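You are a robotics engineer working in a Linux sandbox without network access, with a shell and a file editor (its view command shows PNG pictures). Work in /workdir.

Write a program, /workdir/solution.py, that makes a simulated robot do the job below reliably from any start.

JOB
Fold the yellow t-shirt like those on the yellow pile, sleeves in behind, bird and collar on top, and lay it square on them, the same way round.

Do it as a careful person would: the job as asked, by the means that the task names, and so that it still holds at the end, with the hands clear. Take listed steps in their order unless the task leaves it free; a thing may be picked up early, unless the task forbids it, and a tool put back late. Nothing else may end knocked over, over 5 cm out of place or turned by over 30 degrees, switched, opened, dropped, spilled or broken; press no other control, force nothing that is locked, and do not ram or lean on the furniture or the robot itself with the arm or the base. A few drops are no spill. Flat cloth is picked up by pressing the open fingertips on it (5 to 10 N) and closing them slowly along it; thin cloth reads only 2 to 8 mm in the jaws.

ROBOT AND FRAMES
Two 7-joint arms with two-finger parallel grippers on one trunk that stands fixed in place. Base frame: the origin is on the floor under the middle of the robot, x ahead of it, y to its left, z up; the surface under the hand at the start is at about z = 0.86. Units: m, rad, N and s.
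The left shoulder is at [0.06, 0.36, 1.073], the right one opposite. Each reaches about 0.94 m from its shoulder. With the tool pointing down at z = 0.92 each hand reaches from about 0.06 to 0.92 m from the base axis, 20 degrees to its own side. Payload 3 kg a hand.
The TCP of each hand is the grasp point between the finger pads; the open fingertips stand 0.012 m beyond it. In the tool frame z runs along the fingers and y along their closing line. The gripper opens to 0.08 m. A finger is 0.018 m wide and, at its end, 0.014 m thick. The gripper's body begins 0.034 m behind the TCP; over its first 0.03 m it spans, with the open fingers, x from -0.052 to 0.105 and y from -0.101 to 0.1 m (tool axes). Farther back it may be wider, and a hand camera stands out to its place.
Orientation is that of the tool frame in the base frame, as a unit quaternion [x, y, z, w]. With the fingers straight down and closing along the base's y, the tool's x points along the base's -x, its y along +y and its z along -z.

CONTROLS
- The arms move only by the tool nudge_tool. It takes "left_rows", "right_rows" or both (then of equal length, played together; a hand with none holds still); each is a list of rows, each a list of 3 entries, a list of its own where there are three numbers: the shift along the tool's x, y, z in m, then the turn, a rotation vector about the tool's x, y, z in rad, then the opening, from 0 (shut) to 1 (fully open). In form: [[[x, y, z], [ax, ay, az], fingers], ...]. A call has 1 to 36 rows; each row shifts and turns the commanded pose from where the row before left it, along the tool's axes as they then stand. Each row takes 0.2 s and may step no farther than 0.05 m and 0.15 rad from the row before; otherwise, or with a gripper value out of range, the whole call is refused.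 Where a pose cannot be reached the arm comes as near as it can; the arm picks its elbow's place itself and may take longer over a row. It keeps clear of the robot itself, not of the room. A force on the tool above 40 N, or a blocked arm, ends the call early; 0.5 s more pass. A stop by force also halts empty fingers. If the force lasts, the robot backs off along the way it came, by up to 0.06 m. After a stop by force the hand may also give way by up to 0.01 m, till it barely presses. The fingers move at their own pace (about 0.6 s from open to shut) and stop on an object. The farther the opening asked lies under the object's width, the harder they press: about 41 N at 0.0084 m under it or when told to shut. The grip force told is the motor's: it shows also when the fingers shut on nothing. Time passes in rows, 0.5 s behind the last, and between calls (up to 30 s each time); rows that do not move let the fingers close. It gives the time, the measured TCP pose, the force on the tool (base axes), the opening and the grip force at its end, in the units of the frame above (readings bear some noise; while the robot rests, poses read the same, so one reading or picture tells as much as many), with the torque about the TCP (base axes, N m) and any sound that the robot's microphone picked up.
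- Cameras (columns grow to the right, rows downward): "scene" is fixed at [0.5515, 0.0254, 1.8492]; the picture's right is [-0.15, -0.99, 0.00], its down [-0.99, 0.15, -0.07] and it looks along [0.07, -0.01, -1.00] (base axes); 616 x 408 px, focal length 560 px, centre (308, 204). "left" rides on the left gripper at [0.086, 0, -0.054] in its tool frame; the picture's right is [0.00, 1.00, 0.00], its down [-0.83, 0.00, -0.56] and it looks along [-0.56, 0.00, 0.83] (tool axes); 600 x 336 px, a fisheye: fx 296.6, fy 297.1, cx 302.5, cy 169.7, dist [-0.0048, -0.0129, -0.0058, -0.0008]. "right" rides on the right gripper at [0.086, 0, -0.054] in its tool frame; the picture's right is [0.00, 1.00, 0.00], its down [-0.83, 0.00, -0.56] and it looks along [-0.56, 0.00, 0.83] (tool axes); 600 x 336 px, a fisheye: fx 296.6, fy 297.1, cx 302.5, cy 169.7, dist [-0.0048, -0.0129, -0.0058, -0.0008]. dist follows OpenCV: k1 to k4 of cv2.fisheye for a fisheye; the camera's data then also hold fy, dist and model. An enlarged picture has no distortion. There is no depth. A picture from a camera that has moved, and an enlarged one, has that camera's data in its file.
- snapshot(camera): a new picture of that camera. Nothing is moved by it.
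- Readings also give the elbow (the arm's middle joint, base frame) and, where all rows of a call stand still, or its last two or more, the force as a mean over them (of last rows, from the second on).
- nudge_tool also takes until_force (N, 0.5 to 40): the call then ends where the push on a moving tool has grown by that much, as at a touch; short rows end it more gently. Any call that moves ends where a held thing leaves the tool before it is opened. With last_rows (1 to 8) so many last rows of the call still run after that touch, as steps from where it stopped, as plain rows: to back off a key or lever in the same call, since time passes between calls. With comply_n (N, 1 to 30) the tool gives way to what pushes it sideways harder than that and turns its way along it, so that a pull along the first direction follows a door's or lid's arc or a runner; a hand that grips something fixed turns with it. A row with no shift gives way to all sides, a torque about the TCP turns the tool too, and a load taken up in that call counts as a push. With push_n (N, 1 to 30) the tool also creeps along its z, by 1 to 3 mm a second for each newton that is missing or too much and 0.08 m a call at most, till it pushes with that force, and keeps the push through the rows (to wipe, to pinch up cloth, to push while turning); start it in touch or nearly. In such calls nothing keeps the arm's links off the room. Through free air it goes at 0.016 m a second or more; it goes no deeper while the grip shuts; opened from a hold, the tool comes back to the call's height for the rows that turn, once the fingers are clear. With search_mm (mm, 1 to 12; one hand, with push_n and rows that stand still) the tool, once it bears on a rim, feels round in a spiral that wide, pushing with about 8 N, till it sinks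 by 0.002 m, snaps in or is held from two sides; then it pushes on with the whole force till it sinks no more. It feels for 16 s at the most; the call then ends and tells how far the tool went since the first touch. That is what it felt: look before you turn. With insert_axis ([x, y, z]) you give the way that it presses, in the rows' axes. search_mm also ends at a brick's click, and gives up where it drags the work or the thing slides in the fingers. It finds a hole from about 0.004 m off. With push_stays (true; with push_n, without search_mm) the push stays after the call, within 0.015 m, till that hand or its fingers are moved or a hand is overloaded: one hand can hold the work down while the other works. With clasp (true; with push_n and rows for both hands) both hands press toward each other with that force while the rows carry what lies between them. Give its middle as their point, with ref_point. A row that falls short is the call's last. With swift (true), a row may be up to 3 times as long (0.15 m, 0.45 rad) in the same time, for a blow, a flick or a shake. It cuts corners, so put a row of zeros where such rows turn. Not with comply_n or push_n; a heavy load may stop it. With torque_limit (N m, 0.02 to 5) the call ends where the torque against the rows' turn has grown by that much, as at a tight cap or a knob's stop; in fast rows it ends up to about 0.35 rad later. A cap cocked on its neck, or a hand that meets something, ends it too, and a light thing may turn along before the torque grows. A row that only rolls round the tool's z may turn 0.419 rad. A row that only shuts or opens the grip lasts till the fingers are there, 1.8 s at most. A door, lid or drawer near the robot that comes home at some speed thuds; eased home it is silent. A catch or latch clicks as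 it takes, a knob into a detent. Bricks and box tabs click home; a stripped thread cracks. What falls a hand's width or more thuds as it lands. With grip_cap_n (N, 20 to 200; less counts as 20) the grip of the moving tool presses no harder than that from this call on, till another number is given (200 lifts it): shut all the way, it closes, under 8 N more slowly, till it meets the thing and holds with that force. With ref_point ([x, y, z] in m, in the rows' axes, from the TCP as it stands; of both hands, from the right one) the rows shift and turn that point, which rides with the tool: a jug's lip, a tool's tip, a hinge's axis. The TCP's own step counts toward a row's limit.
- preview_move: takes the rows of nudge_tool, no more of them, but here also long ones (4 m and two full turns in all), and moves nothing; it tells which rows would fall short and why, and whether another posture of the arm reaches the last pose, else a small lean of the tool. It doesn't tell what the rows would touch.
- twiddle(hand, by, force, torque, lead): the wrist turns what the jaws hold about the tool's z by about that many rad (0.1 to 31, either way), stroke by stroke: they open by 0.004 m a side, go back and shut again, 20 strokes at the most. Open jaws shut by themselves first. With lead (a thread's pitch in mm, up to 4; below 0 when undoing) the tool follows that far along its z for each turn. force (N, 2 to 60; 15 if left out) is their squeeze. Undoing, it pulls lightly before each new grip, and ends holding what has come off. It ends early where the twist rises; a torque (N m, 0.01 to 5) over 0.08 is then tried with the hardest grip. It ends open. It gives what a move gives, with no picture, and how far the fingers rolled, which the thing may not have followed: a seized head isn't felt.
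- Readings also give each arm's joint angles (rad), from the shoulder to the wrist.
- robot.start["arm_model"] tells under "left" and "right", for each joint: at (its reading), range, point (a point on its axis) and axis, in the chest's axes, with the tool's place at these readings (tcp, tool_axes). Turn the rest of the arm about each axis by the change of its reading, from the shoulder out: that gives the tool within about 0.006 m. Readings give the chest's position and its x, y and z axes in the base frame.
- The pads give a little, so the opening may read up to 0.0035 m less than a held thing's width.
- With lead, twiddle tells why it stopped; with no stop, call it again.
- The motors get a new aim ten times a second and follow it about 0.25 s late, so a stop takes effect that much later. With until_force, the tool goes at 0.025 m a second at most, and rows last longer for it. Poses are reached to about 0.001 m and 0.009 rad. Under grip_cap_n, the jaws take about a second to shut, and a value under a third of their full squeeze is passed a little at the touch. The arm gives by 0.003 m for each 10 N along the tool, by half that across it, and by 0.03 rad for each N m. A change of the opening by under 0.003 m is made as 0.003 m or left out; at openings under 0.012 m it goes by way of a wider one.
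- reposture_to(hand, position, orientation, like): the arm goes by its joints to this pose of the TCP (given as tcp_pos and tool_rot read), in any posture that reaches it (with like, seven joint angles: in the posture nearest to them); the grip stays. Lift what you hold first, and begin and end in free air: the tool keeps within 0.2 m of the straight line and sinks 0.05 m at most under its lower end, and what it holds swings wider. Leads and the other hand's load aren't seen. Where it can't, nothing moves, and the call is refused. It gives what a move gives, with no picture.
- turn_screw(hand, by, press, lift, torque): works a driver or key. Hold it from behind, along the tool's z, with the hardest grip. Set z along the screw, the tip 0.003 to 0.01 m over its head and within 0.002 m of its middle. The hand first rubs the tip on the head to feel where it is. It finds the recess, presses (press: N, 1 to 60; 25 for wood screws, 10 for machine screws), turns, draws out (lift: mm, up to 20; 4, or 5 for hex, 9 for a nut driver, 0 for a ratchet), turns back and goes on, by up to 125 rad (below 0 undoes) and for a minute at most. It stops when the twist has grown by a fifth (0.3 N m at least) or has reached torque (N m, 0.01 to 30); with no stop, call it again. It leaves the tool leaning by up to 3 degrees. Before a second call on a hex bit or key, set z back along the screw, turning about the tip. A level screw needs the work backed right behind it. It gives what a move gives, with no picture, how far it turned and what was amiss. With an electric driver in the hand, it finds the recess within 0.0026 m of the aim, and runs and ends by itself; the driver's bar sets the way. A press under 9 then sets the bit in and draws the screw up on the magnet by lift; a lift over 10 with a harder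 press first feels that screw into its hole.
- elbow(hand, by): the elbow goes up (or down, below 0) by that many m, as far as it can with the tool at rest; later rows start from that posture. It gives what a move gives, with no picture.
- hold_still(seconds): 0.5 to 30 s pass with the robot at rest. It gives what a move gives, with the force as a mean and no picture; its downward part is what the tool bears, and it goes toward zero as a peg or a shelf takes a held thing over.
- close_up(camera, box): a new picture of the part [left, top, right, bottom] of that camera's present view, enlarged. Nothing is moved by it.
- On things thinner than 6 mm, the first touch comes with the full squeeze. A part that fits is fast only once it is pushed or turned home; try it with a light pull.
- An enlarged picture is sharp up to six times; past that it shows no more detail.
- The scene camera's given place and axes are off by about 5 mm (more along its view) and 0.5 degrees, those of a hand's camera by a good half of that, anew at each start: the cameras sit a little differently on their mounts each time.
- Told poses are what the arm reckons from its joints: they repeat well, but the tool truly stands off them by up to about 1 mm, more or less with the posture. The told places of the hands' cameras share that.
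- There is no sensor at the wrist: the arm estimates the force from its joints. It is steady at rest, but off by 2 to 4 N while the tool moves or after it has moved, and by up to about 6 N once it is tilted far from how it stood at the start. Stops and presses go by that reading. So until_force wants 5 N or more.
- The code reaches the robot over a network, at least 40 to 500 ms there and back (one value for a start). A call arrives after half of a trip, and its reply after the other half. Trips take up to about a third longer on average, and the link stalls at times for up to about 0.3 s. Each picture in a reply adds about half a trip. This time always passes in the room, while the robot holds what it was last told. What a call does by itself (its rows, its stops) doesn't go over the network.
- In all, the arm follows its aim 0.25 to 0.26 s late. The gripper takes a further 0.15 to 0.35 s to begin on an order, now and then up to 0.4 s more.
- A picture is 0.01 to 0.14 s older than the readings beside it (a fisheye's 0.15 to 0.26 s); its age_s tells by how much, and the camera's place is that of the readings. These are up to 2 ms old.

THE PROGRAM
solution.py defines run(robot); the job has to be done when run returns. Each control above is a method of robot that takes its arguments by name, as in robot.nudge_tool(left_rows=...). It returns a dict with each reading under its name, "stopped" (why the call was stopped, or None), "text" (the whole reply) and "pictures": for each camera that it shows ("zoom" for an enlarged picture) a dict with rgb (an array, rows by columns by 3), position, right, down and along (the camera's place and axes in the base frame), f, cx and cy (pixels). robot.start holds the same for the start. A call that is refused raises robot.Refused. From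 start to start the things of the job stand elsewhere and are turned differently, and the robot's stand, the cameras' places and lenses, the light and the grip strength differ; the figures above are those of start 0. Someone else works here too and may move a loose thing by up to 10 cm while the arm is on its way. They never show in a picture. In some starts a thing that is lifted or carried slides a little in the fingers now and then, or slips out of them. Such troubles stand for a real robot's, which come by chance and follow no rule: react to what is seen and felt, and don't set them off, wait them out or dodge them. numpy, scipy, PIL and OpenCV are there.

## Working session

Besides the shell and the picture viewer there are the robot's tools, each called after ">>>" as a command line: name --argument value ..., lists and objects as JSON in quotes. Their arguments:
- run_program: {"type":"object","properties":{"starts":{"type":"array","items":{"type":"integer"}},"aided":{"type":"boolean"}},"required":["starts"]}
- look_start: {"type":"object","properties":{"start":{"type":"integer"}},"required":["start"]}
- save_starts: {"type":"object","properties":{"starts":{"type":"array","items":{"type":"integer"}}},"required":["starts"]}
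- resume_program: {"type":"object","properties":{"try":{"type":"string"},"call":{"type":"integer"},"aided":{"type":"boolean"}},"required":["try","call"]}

Start 0 reads:
t: 0.0
left_tcp_pos: [0.568, 0.368, 1.2261]
left_tool_rot: [0.001, 1.0, 0.0, 0.0]
left_wrist_force: [0.0, 0.0, 0.0]
left_torque: [0.0, 0.0, 0.0]
left_gripper_width: 0.0799
left_grip_force: 0.0
left_joint angles: [-0.063, -0.166, 0.044, 1.861, 0.007, 1.447, -0.023]
left_elbow: [0.0891, 0.3581, 1.3978]
right_tcp_pos: [0.6243, -0.2408, 1.2103]
right_tool_rot: [-0.001, 1.0, 0.0, 0.0]
right_wrist_force: [0.0, 0.0, 0.0]
right_torque: [0.0, 0.0, 0.0]
right_gripper_width: 0.0799
right_grip_force: 0.0
right_joint angles: [0.108, 0.047, 0.103, 1.653, -0.005, 1.442, 0.211]
right_elbow: [0.1553, -0.3409, 1.3848]
chest position: [-0.0001, 0.0001, 1.073]
chest axes: [[1.0, 0.0004, 0.0], [-0.0004, 1.0, 0.0], [0.0, 0.0, 1.0]]
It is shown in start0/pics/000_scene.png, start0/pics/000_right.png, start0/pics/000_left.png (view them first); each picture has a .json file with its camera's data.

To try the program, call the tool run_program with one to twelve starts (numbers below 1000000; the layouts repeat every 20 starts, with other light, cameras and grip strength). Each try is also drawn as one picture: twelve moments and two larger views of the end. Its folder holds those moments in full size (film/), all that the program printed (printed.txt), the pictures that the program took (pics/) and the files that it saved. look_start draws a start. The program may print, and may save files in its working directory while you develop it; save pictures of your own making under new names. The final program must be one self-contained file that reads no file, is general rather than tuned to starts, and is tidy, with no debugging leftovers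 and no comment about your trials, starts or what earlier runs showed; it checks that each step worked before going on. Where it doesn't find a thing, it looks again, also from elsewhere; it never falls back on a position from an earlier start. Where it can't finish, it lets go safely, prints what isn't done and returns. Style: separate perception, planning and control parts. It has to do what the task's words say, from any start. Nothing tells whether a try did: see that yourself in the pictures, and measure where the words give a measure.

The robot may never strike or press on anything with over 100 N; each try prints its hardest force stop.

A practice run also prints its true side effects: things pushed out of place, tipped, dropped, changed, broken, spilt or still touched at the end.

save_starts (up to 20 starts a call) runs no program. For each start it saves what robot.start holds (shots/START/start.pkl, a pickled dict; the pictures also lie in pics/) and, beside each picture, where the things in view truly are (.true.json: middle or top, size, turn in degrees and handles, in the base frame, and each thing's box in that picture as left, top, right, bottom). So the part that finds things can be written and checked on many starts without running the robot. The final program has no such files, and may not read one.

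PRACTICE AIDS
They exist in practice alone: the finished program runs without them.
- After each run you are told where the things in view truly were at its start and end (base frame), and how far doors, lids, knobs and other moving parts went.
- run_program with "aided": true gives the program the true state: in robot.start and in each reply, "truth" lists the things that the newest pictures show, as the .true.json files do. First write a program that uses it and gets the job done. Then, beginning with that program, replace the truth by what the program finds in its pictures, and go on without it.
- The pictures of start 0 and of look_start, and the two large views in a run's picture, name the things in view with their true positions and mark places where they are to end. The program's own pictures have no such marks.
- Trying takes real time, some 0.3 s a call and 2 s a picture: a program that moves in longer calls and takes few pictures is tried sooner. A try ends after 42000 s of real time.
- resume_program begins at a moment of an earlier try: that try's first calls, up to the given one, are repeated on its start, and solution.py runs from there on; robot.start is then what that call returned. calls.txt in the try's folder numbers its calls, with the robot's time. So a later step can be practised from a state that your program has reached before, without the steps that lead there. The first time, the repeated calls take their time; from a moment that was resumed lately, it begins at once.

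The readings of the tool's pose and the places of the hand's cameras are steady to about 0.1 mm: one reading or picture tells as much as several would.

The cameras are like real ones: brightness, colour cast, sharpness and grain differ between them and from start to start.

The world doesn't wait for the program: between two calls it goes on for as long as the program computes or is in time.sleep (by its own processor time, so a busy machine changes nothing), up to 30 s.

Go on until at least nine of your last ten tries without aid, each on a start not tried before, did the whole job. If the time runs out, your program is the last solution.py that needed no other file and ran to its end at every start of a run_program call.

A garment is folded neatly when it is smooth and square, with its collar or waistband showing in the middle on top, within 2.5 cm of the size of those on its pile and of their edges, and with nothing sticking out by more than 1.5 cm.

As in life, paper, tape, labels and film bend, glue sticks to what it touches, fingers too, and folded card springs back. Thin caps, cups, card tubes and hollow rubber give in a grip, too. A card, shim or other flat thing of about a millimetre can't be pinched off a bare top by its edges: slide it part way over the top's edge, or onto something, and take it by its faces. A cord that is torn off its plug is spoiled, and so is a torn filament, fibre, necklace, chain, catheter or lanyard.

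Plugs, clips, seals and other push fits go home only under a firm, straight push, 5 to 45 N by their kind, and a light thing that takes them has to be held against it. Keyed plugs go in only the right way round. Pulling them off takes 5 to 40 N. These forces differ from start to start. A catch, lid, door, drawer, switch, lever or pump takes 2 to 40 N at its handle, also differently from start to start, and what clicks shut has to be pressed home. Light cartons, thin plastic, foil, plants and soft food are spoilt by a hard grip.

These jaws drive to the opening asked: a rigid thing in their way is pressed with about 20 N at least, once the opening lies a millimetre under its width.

```bash
cd /workdir; ls -laR . | head -50; cat start0/pics/*.json; nproc; free -g; python3 -V
```

```text
.:
total 16
drwxr-xr-x  4 agent agent 4096 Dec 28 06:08 .
drwxr-xr-x 22 root  root  4096 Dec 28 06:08 ..
drwxr-xr-x  2 agent agent 4096 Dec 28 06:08 pics
drwxr-xr-x  3 agent agent 4096 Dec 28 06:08 start0

./pics:
total 8
drwxr-xr-x 2 agent agent 4096 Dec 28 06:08 .
drwxr-xr-x 4 agent agent 4096 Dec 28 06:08 ..

./start0:
total 12
drwxr-xr-x 3 agent agent 4096 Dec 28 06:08 .
drwxr-xr-x 4 agent agent 4096 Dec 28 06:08 ..
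drwxr-xr-x 2 agent agent 4096 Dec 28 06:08 pics

./start0/pics:
total 912
drwxr-xr-x 2 agent agent   4096 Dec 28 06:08 .
drwxr-xr-x 3 agent agent   4096 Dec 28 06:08 ..
-rw-r--r-- 1 agent agent    273 Jan  1  1970 000_left.json
-rw-r--r-- 1 agent agent 285357 Jan  1  1970 000_left.png
-rw-r--r-- 1 agent agent    272 Jan  1  1970 000_right.json
-rw-r--r-- 1 agent agent 306158 Jan  1  1970 000_right.png
-rw-r--r-- 1 agent agent    198 Jan  1  1970 000_scene.json
-rw-r--r-- 1 agent agent 316965 Jan  1  1970 000_scene.png
{"position": [0.4816, 0.3687, 1.2802], "right": [0.0013, 1.0, 0.0021], "down": [0.8263, -0.0023, 0.5632], "along": [0.5632, 0.001, -0.8263], "f": 296.6, "cx": 302.5, "cy": 169.7, "fy": 297.1, "dist": [-0.0048, -0.0129, -0.0058, -0.0008], "model": "fisheye", "age_s": 0.219}{"position": [0.5377, -0.2413, 1.2637], "right": [-0.0012, 1.0, 0.0018], "down": [0.8264, 0.0, 0.5631], "along": [0.5631, 0.0021, -0.8264], "f": 296.6, "cx": 302.5, "cy": 169.7, "fy": 297.1, "dist": [-0.0048, -0.0129, -0.0058, -0.0008], "model": "fisheye", "age_s": 0.237}{"position": [0.5515, 0.0254, 1.8492], "right": [-0.149, -0.9888, 0.0], "down": [-0.9864, 0.1486, -0.0696], "along": [0.0688, -0.0104, -0.9976], "f": 560.5, "cx": 308.0, "cy": 204.0, "age_s": 0.035}2
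               total        used        free      shared  buff/cache   available
Mem:               3           0           3           0           0           3
Swap:              0           0           0
Python 3.13.15
```

View /workdir/start0/pics/000_scene.png

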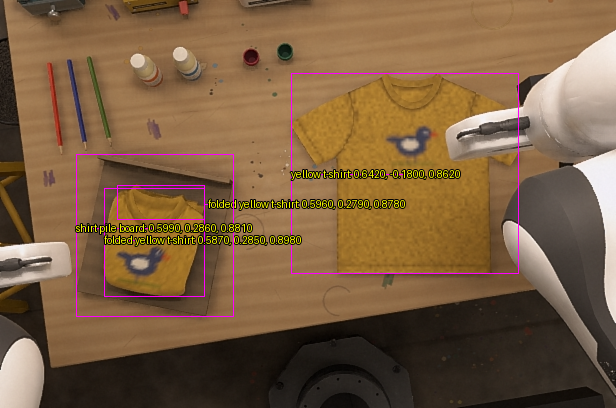

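View /workdir/start0/pics/000_right.png

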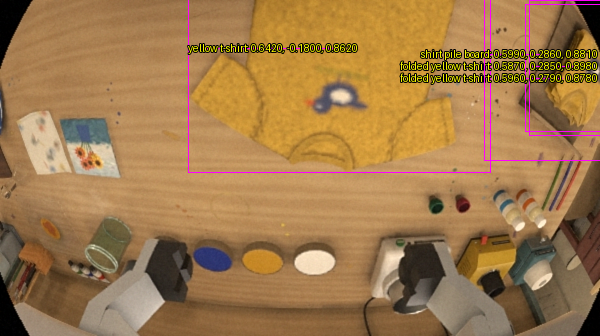

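View /workdir/start0/pics/000_left.png

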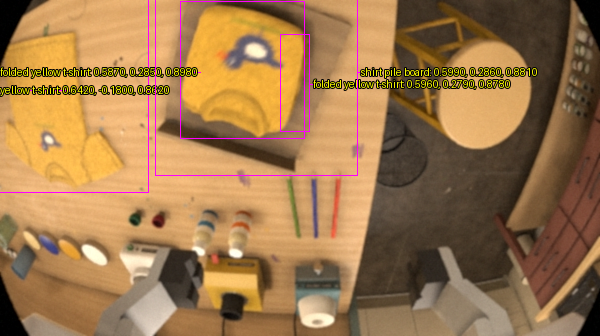

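>>> save_starts --starts '[0,1,2,3,4,5,6,7,8,9,10,11,12,13,14,15,16,17,18,19]'

```text
shots/0: start.pkl, pics/000_scene.true.json, pics/000_right.true.json, pics/000_left.true.json
shots/1: start.pkl, pics/000_scene.true.json, pics/000_right.true.json, pics/000_left.true.json
shots/2: start.pkl, pics/000_scene.true.json, pics/000_right.true.json, pics/000_left.true.json
shots/3: start.pkl, pics/000_scene.true.json, pics/000_right.true.json, pics/000_left.true.json
shots/4: start.pkl, pics/000_scene.true.json, pics/000_right.true.json, pics/000_left.true.json
shots/5: start.pkl, pics/000_scene.true.json, pics/000_right.true.json, pics/000_left.true.json
shots/6: start.pkl, pics/000_scene.true.json, pics/000_right.true.json, pics/000_left.true.json
shots/7: start.pkl, pics/000_scene.true.json, pics/000_right.true.json, pics/000_left.true.json
shots/8: start.pkl, pics/000_scene.true.json, pics/000_right.true.json, pics/000_left.true.json
shots/9: start.pkl, pics/000_scene.true.json, pics/000_right.true.json, pics/000_left.true.json
shots/10: start.pkl, pics/000_scene.true.json, pics/000_right.true.json, pics/000_left.true.json
shots/11: start.pkl, pics/000_scene.true.json, pics/000_right.true.json, pics/000_left.true.json
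shots/12: start.pkl, pics/000_scene.true.json, pics/000_right.true.json, pics/000_left.true.json
shots/13: start.pkl, pics/000_scene.true.json, pics/000_right.true.json, pics/000_left.true.json
shots/14: start.pkl, pics/000_scene.true.json, pics/000_right.true.json, pics/000_left.true.json
shots/15: start.pkl, pics/000_scene.true.json, pics/000_right.true.json, pics/000_left.true.json
shots/16: start.pkl, pics/000_scene.true.json, pics/000_right.true.json, pics/000_left.true.json
shots/17: start.pkl, pics/000_scene.true.json, pics/000_right.true.json, pics/000_left.true.json
shots/18: start.pkl, pics/000_scene.true.json, pics/000_right.true.json, pics/000_left.true.json
shots/19: start.pkl, pics/000_scene.true.json, pics/000_right.true.json, pics/000_left.true.json
```

```bash
cd /workdir; ls shots/0/pics; cat shots/0/pics/000_scene.true.json; echo; python3 -c "
import pickle
s=pickle.load(open('shots/0/start.pkl','rb'))
for k,v in s.items():
    if k=='pictures':
        for c,p in v.items(): print(c,{a:(b if a!='rgb' else b.shape) for a,b in p.items()})
    else: print(k,repr(v))
"
python3 -c "
from PIL import Image
for j in range(2):
    im=Image.new('RGB',(616*3,408*4))
    for i in range(10):
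        im.paste(Image.open(f'shots/{i+10*j}/pics/000_scene.png'),((i%3)*616,(i//3)*408))
    im.save(f'/tmp/all{j}.png')
"; pip list 2>/dev/null
```

```text
000_left.json
000_left.png
000_left.true.json
000_right.json
000_right.png
000_right.true.json
000_scene.json
000_scene.png
000_scene.true.json
{"time_s": 0.0, "things": [{"name": "yellow t-shirt", "centre": [0.642, -0.18, 0.862], "corners": [[0.441, -0.284, 0.865], [0.696, -0.401, 0.863], [0.762, 0.012, 0.863], [0.484, -0.018, 0.862]], "top_z": 0.869, "own_corners": [[0.484, -0.018, 0.862], [0.441, -0.284, 0.865], [0.696, -0.401, 0.863], [0.762, 0.012, 0.863]], "lies_open": 1.0, "neck": [0.801, -0.206, 0.862], "box": [291, 73, 518, 273]}, {"name": "folded yellow t-shirt", "centre": [0.587, 0.285, 0.898], "size": [0.163, 0.178, 0.02], "yaw": -109.0, "tilt": 0, "foot_top_z": [0.888, 0.908], "box": [104, 188, 204, 296]}, {"name": "folded yellow t-shirt", "centre": [0.596, 0.279, 0.878], "size": [0.163, 0.178, 0.02], "yaw": -111.0, "tilt": 0, "foot_top_z": [0.866, 0.89], "box": [117, 185, 204, 219]}, {"name": "shirt pile board", "centre": [0.599, 0.286, 0.881], "size": [0.23, 0.24, 0.043], "yaw": -110.0, "tilt": 0, "foot_top_z": [0.86, 0.903], "box": [76, 154, 233, 316]}]}
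stopped None
text 't: 0.0\nleft_tcp_pos: [0.568, 0.368, 1.2261]\nleft_tool_rot: [0.001, 1.0, 0.0, 0.0]\nleft_wrist_force: [0.0, 0.0, 0.0]\nleft_torque: [0.0, 0.0, 0.0]\nleft_gripper_width: 0.0799\nleft_grip_force: 0.0\nleft_joint angles: [-0.063, -0.166, 0.044, 1.861, 0.007, 1.447, -0.023]\nleft_elbow: [0.0891, 0.3581, 1.3978]\nright_tcp_pos: [0.6243, -0.2408, 1.2103]\nright_tool_rot: [-0.001, 1.0, 0.0, 0.0]\nright_wrist_force: [0.0, 0.0, 0.0]\nright_torque: [0.0, 0.0, 0.0]\nright_gripper_width: 0.0799\nright_grip_force: 0.0\nright_joint angles: [0.108, 0.047, 0.103, 1.653, -0.005, 1.442, 0.211]\nright_elbow: [0.1553, -0.3409, 1.3848]\nchest position: [-0.0001, 0.0001, 1.073]\nchest axes: [[1.0, 0.0004, 0.0], [-0.0004, 1.0, 0.0], [0.0, 0.0, 1.0]]'
t 0.0
left_tcp_pos [0.568, 0.368, 1.2261]
left_tool_rot [0.001, 1.0, 0.0, 0.0]
left_wrist_force [0.0, 0.0, 0.0]
left_torque [0.0, 0.0, 0.0]
left_gripper_width 0.0799
left_grip_force 0.0
left_joint angles [-0.063, -0.166, 0.044, 1.861, 0.007, 1.447, -0.023]
left_elbow [0.0891, 0.3581, 1.3978]
right_tcp_pos [0.6243, -0.2408, 1.2103]
right_tool_rot [-0.001, 1.0, 0.0, 0.0]
right_wrist_force [0.0, 0.0, 0.0]
right_torque [0.0, 0.0, 0.0]
right_gripper_width 0.0799
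right_grip_force 0.0
right_joint angles [0.108, 0.047, 0.103, 1.653, -0.005, 1.442, 0.211]
right_elbow [0.1553, -0.3409, 1.3848]
chest position [-0.0001, 0.0001, 1.073]
chest axes [[1.0, 0.0004, 0.0], [-0.0004, 1.0, 0.0], [0.0, 0.0, 1.0]]
scene {'position': array([0.5515, 0.0254, 1.8492]), 'right': array([-0.149 , -0.9888,  0.    ]), 'down': array([-0.9864,  0.1486, -0.0696]), 'along': array([ 0.0688, -0.0104, -0.9976]), 'f': 560.5, 'cx': 308.0, 'cy': 204.0, 'age_s': 0.035, 'rgb': (408, 616, 3)}
right {'position': array([ 0.5377, -0.2413,  1.2637]), 'right': array([-0.0012,  1.    ,  0.0018]), 'down': array([0.8264, 0.    , 0.5631]), 'along': array([ 0.5631,  0.0021, -0.8264]), 'f': 296.6, 'cx': 302.5, 'cy': 169.7, 'fy': 297.1, 'dist': array([-0.0048, -0.0129, -0.0058, -0.0008]), 'model': 'fisheye', 'age_s': 0.237, 'rgb': (336, 600, 3)}
left {'position': array([0.4816, 0.3687, 1.2802]), 'right': array([0.0013, 1.    , 0.0021]), 'down': array([ 0.8263, -0.0023,  0.5632]), 'along': array([ 0.5632,  0.001 , -0.8263]), 'f': 296.6, 'cx': 302.5, 'cy': 169.7, 'fy': 297.1, 'dist': array([-0.0048, -0.0129, -0.0058, -0.0008]), 'model': 'fisheye', 'age_s': 0.219, 'rgb': (336, 600, 3)}
arm_model {'left': {'at': [-0.06283, -0.16633, 0.04311, 1.85982, 0.00646, 1.44775, -0.02304], 'range': [[-2.86234, 2.86234], [-1.72788, 1.72788], [-2.86234, 2.86234], [0.10472, 3.03687], [-2.86234, 2.86234], [-0.57596, 3.12414], [-3.64774, 2.07694]], 'point': [[0.06, 0.36, 0.0], [0.06, 0.36, 0.0], [0.0078, 0.3567, 0.3116], [0.0892, 0.3583, 0.3253], [0.4803, 0.366, 0.3601], [0.4803, 0.366, 0.3601], [0.5683, 0.3679, 0.2531]], 'axis': [[0.0, 0.0, -1.0], [-0.0627, 0.998, 0.0], [0.1652, 0.0104, -0.9862], [-0.0203, 0.9998, 0.0071], [-0.9922, -0.021, 0.1226], [-0.0211, 0.9998, 0.0006], [-0.0002, -0.0006, 1.0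]], 'slides': [False, False, False, False, False, False, False], 'tcp': [0.5683, 0.368, 0.1531], 'tool_axes': [[-1.0, 0.002, -0.0002], [0.002, 1.0, 0.0006], [0.0002, 0.0006, -1.0]]}, 'right': {'at': [0.10821, 0.04677, 0.1028, 1.653, -0.00489, 1.44182, 0.21084], 'range': [[-2.86234, 2.86234], [-1.72788, 1.72788], [-2.86234, 2.86234], [0.10472, 3.03687], [-2.86234, 2.86234], [-0.57596, 3.12414], [-3.64774, 2.07694]], 'point': [[0.06, -0.36, 0.0], [0.06, -0.36, 0.0], [0.0747, -0.3584, 0.3157], [0.1553, -0.3411, 0.3118], [0.5381, -0.2594, 0.3443], [0.5381, -0.2594, 0.3443], [0.6241, -0.2409, 0.2373]], 'axis': [[0.0, 0.0, 1.0], [-0.108, 0.9942, 0.0], [0.0465, 0.0051, 0.9989], [-0.2093, 0.9778, 0.0048], [0.9696, 0.2082, -0.1284], [-0.2099, 0.9777, -0.0001], [0.0002, 0.0, -1.0]], 'slides': [False, False, False, False, False, False, False], 'tcp': [0.6241, -0.2409, 0.1373], 'tool_axes': [[-1.0, -0.0006, -0.0002], [-0.0006, 1.0, 0.0], [0.0002, 0.0, -1.0]]}}
```

View /tmp/all0.png

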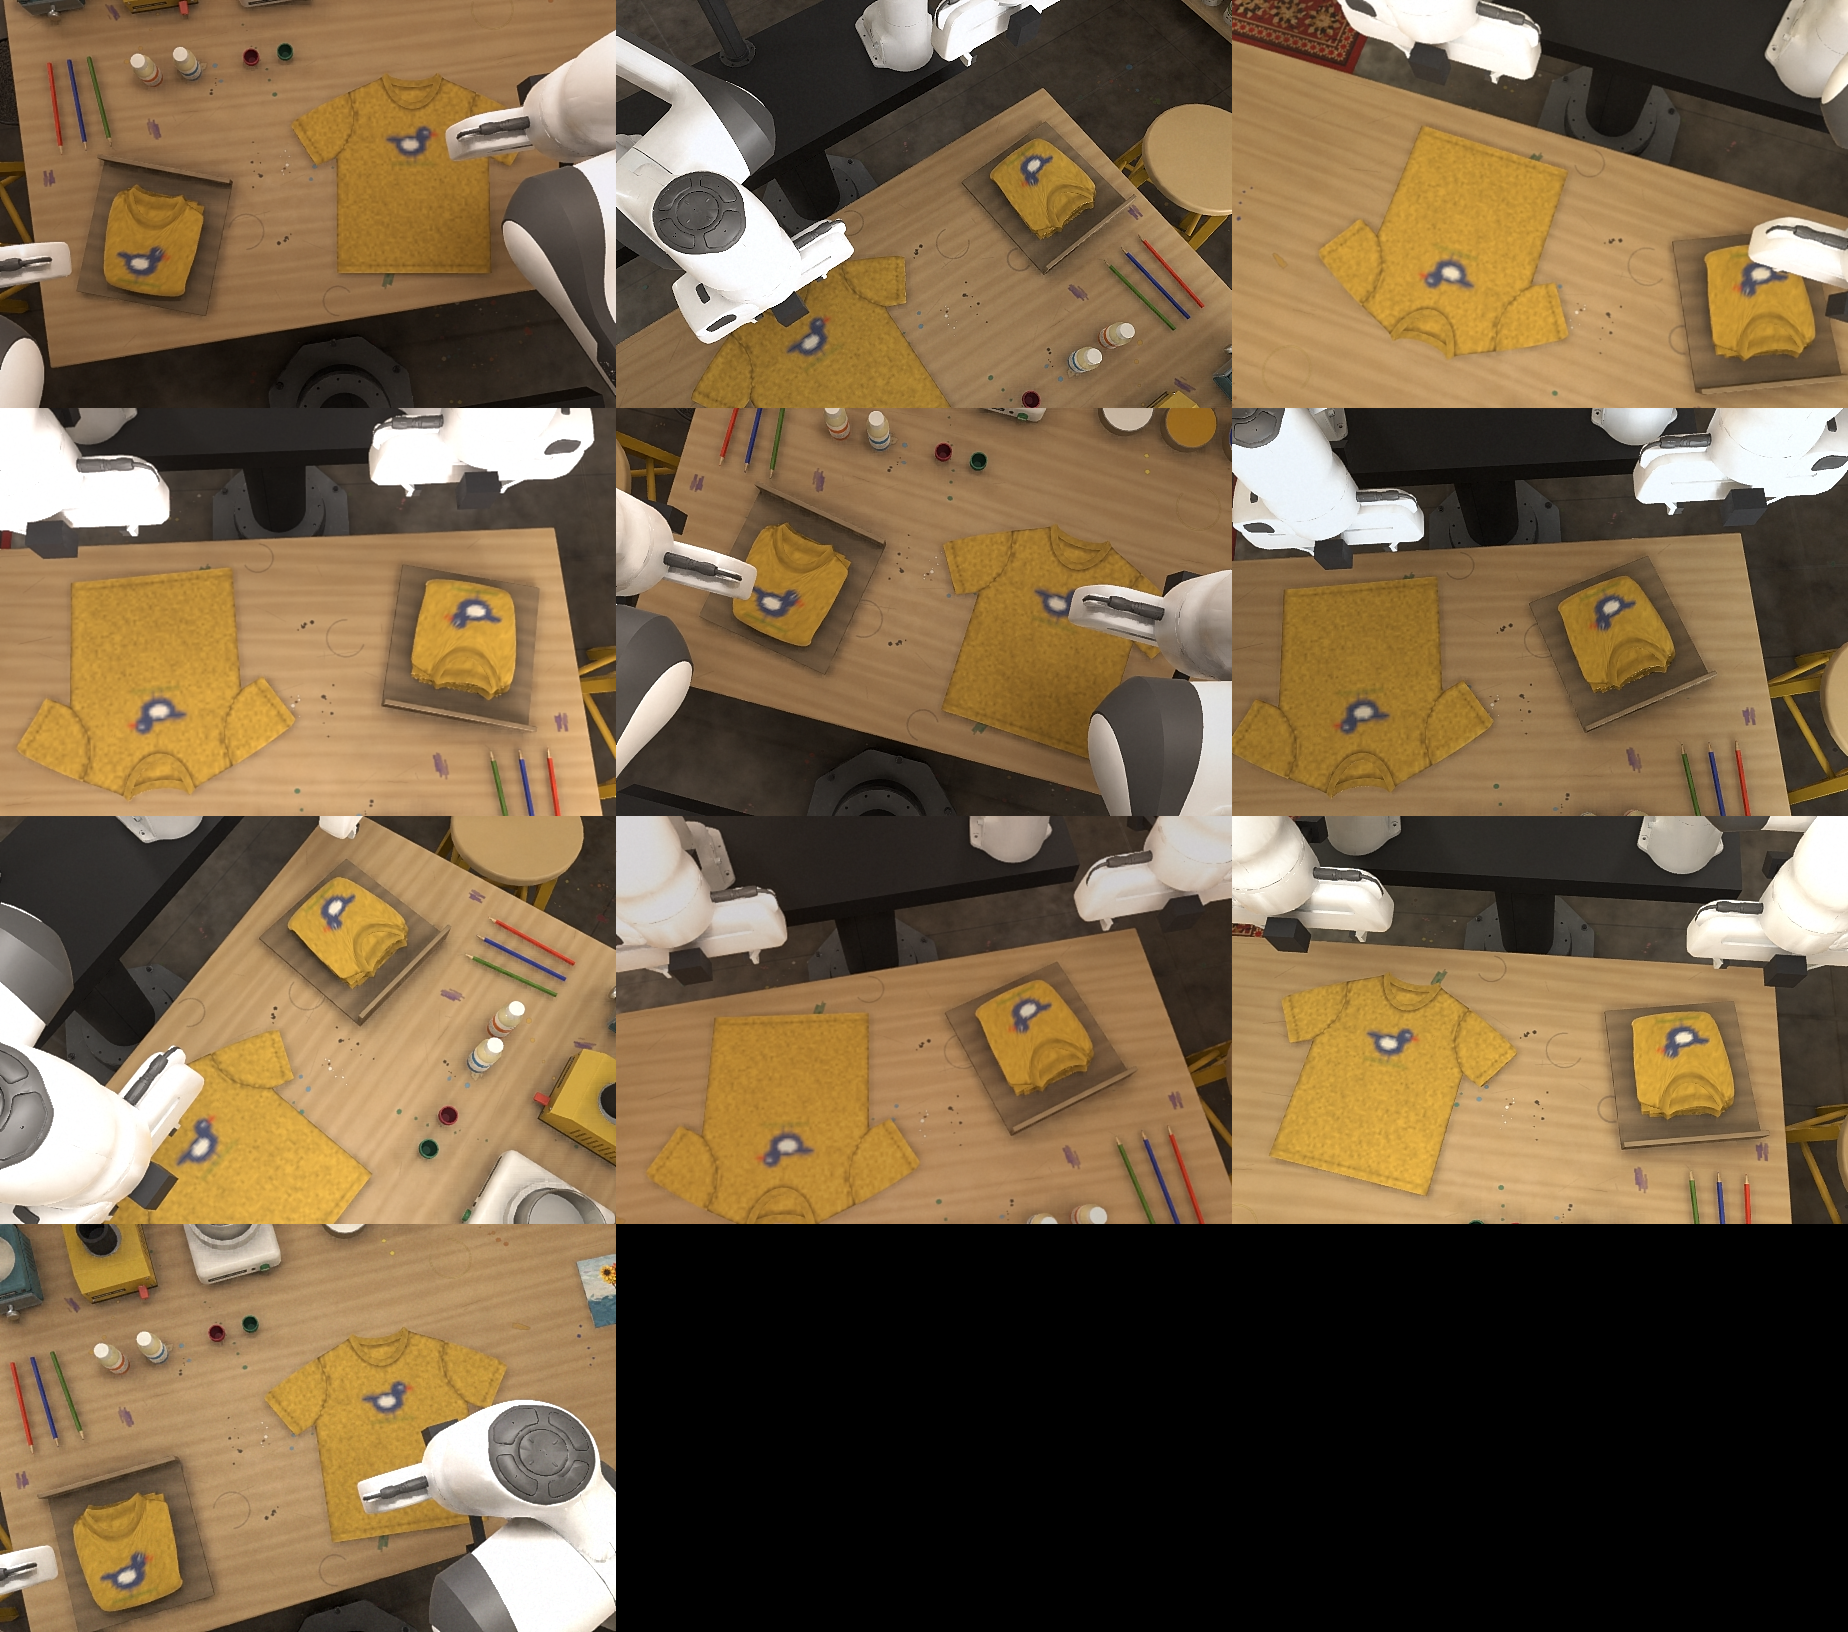

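View /tmp/all1.png

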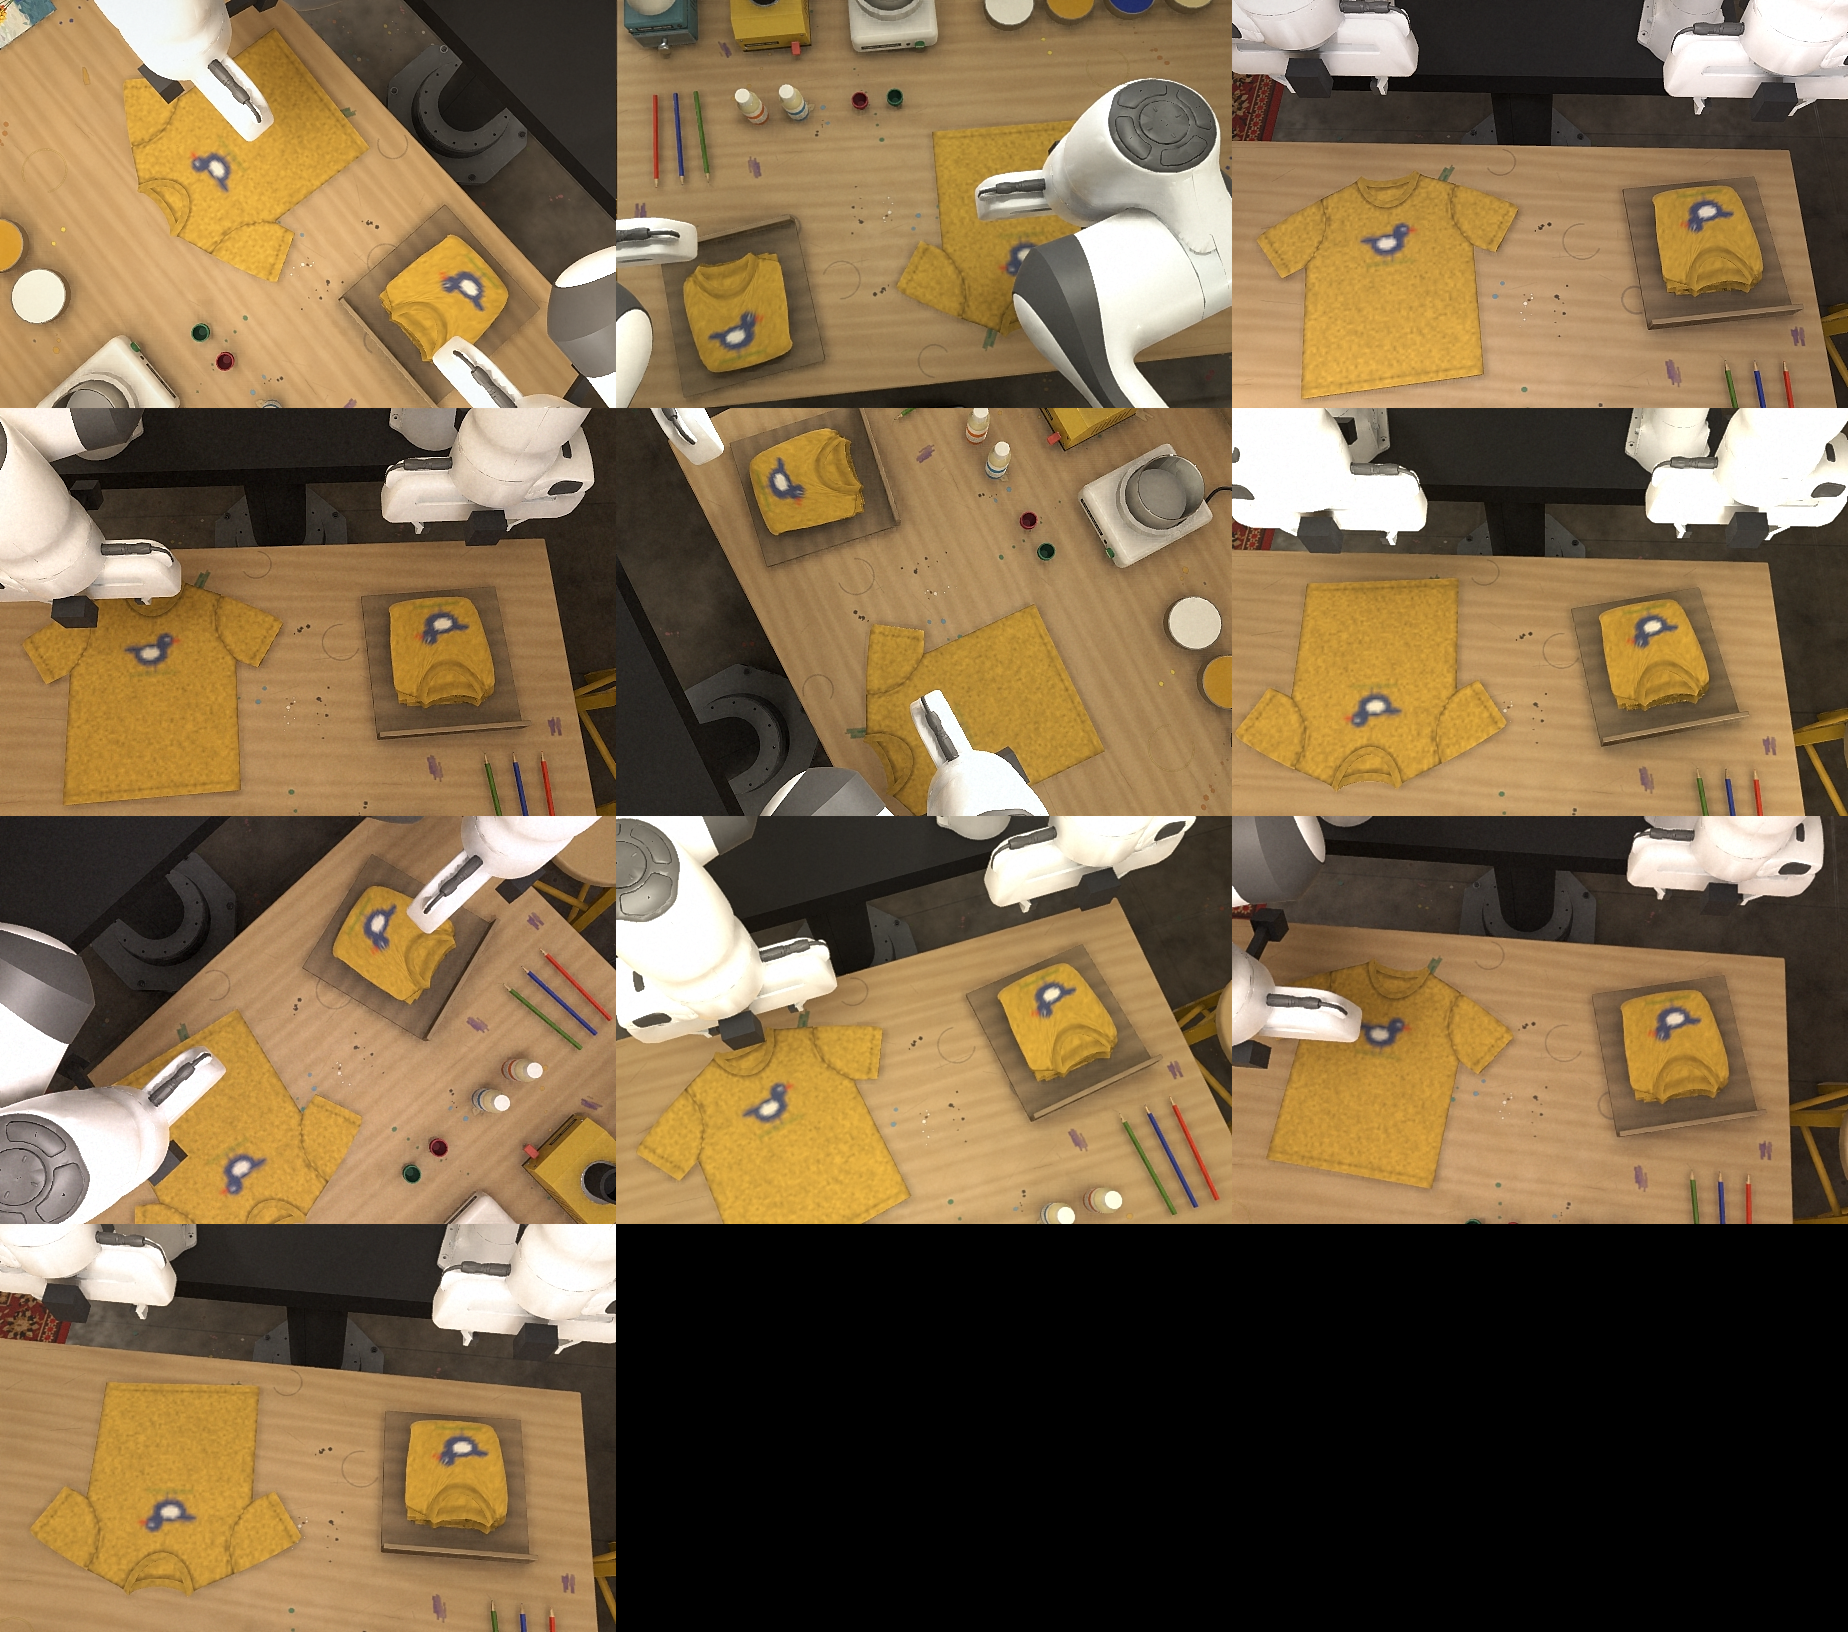

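```bash
cd /workdir; python3 -c "
import json,pickle,numpy as np
for i in range(20):
    t=json.load(open(f'shots/{i}/pics/000_scene.true.json'))['things']
    s=pickle.load(open(f'shots/{i}/start.pkl','rb'))
    print('==',i,'cam',s['scene']['position'],s['scene']['f'],'L',s['left_tcp_pos'],'R',s['right_tcp_pos'])
    for x in t:
        if x['name']=='yellow t-shirt':
            c=np.array(x['centre']);n=np.array(x['neck']);d=n-c
            print('  shirt',x['centre'],'neck',x['neck'],'dir %.0f'%np.degrees(np.arctan2(d[1],d[0])),x['own_corners'],x['top_z'])
        else: print('  ',x['name'],x['centre'],x['size'],x['yaw'],x['foot_top_z'])
"; python3 -c "import scipy,cv2,PIL,numpy;print(scipy.__version__,cv2.__version__,PIL.__version__,numpy.__version__)"; python3 -c "import mujoco"; python3 -c "import numba"; which gcc g++ cc clang; python3 -c "import matplotlib"
```

```text
1.16.1 4.12.0 12.3.0 2.3.5Traceback (most recent call last):
  File "<string>", line 6, in <module>
    print('==',i,'cam',s['scene']['position'],s['scene']['f'],'L',s['left_tcp_pos'],'R',s['right_tcp_pos'])
                       ~^^^^^^^^^
KeyError: 'scene'
Traceback (most recent call last):
  File "<string>", line 1, in <module>
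    import numba
ModuleNotFoundError: No module named 'numba'
which: no gcc in (/usr/local/sbin:/usr/local/bin:/usr/sbin:/usr/bin:/sbin:/bin)
which: no g++ in (/usr/local/sbin:/usr/local/bin:/usr/sbin:/usr/bin:/sbin:/bin)
which: no cc in (/usr/local/sbin:/usr/local/bin:/usr/sbin:/usr/bin:/sbin:/bin)
which: no clang in (/usr/local/sbin:/usr/local/bin:/usr/sbin:/usr/bin:/sbin:/bin)
Traceback (most recent call last):
  File "<string>", line 1, in <module>
    import matplotlib
ModuleNotFoundError: No module named 'matplotlib'
```

```bash
cd /workdir; python3 -c "
import json,pickle,numpy as np
for i in range(20):
    t=json.load(open(f'shots/{i}/pics/000_scene.true.json'))['things']
    s=pickle.load(open(f'shots/{i}/start.pkl','rb'))
    p=s['pictures']['scene']
    print('==',i,'cam',p['position'],p['f'],'L',s['left_tcp_pos'],'R',s['right_tcp_pos'])
    for x in t:
        if x['name']=='yellow t-shirt':
            c=np.array(x['centre']);n=np.array(x['neck']);d=n-c
            print('  shirt',x['centre'],'neck',x['neck'],'dir %.0f'%np.degrees(np.arctan2(d[1],d[0])),x['own_corners'],x['top_z'])
        else: print('  ',x['name'],x['centre'],x['size'],x['yaw'],x['foot_top_z'])
"; python3 -c "import mujoco; print(mujoco.__version__)"
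```

```text
== 0 cam [0.5515 0.0254 1.8492] 560.5 L [0.568, 0.368, 1.2261] R [0.6243, -0.2408, 1.2103]
  shirt [0.642, -0.18, 0.862] neck [0.801, -0.206, 0.862] dir -9 [[0.484, -0.018, 0.862], [0.441, -0.284, 0.865], [0.696, -0.401, 0.863], [0.762, 0.012, 0.863]] 0.869
   folded yellow t-shirt [0.587, 0.285, 0.898] [0.163, 0.178, 0.02] -109.0 [0.888, 0.908]
   folded yellow t-shirt [0.596, 0.279, 0.878] [0.163, 0.178, 0.02] -111.0 [0.866, 0.89]
   shirt pile board [0.599, 0.286, 0.881] [0.23, 0.24, 0.043] -110.0 [0.86, 0.903]
== 1 cam [ 0.7983 -0.0934  1.7739] 507.5 L [0.4643, 0.2603, 1.2258] R [0.5784, -0.1543, 1.1246]
  shirt [0.635, -0.18, 0.862] neck [0.474, -0.182, 0.862] dir -179 [[0.819, -0.313, 0.862], [0.816, -0.043, 0.865], [0.545, 0.028, 0.863], [0.55, -0.39, 0.863]] 0.868
   folded yellow t-shirt [0.591, 0.331, 0.898] [0.163, 0.178, 0.02] -85.0 [0.888, 0.908]
   folded yellow t-shirt [0.6, 0.338, 0.878] [0.163, 0.178, 0.02] -88.0 [0.866, 0.89]
   shirt pile board [0.6, 0.337, 0.881] [0.23, 0.24, 0.043] -86.0 [0.86, 0.903]
   airbrush colour cup [0.88, 0.01, 0.876] [0.028, 0.028, 0.032] 90.0 [0.86, 0.892]
3.10.0Traceback (most recent call last):
  File "<string>", line 12, in <module>
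    else: print('  ',x['name'],x['centre'],x['size'],x['yaw'],x['foot_top_z'])
                                           ~^^^^^^^^
KeyError: 'size'
```

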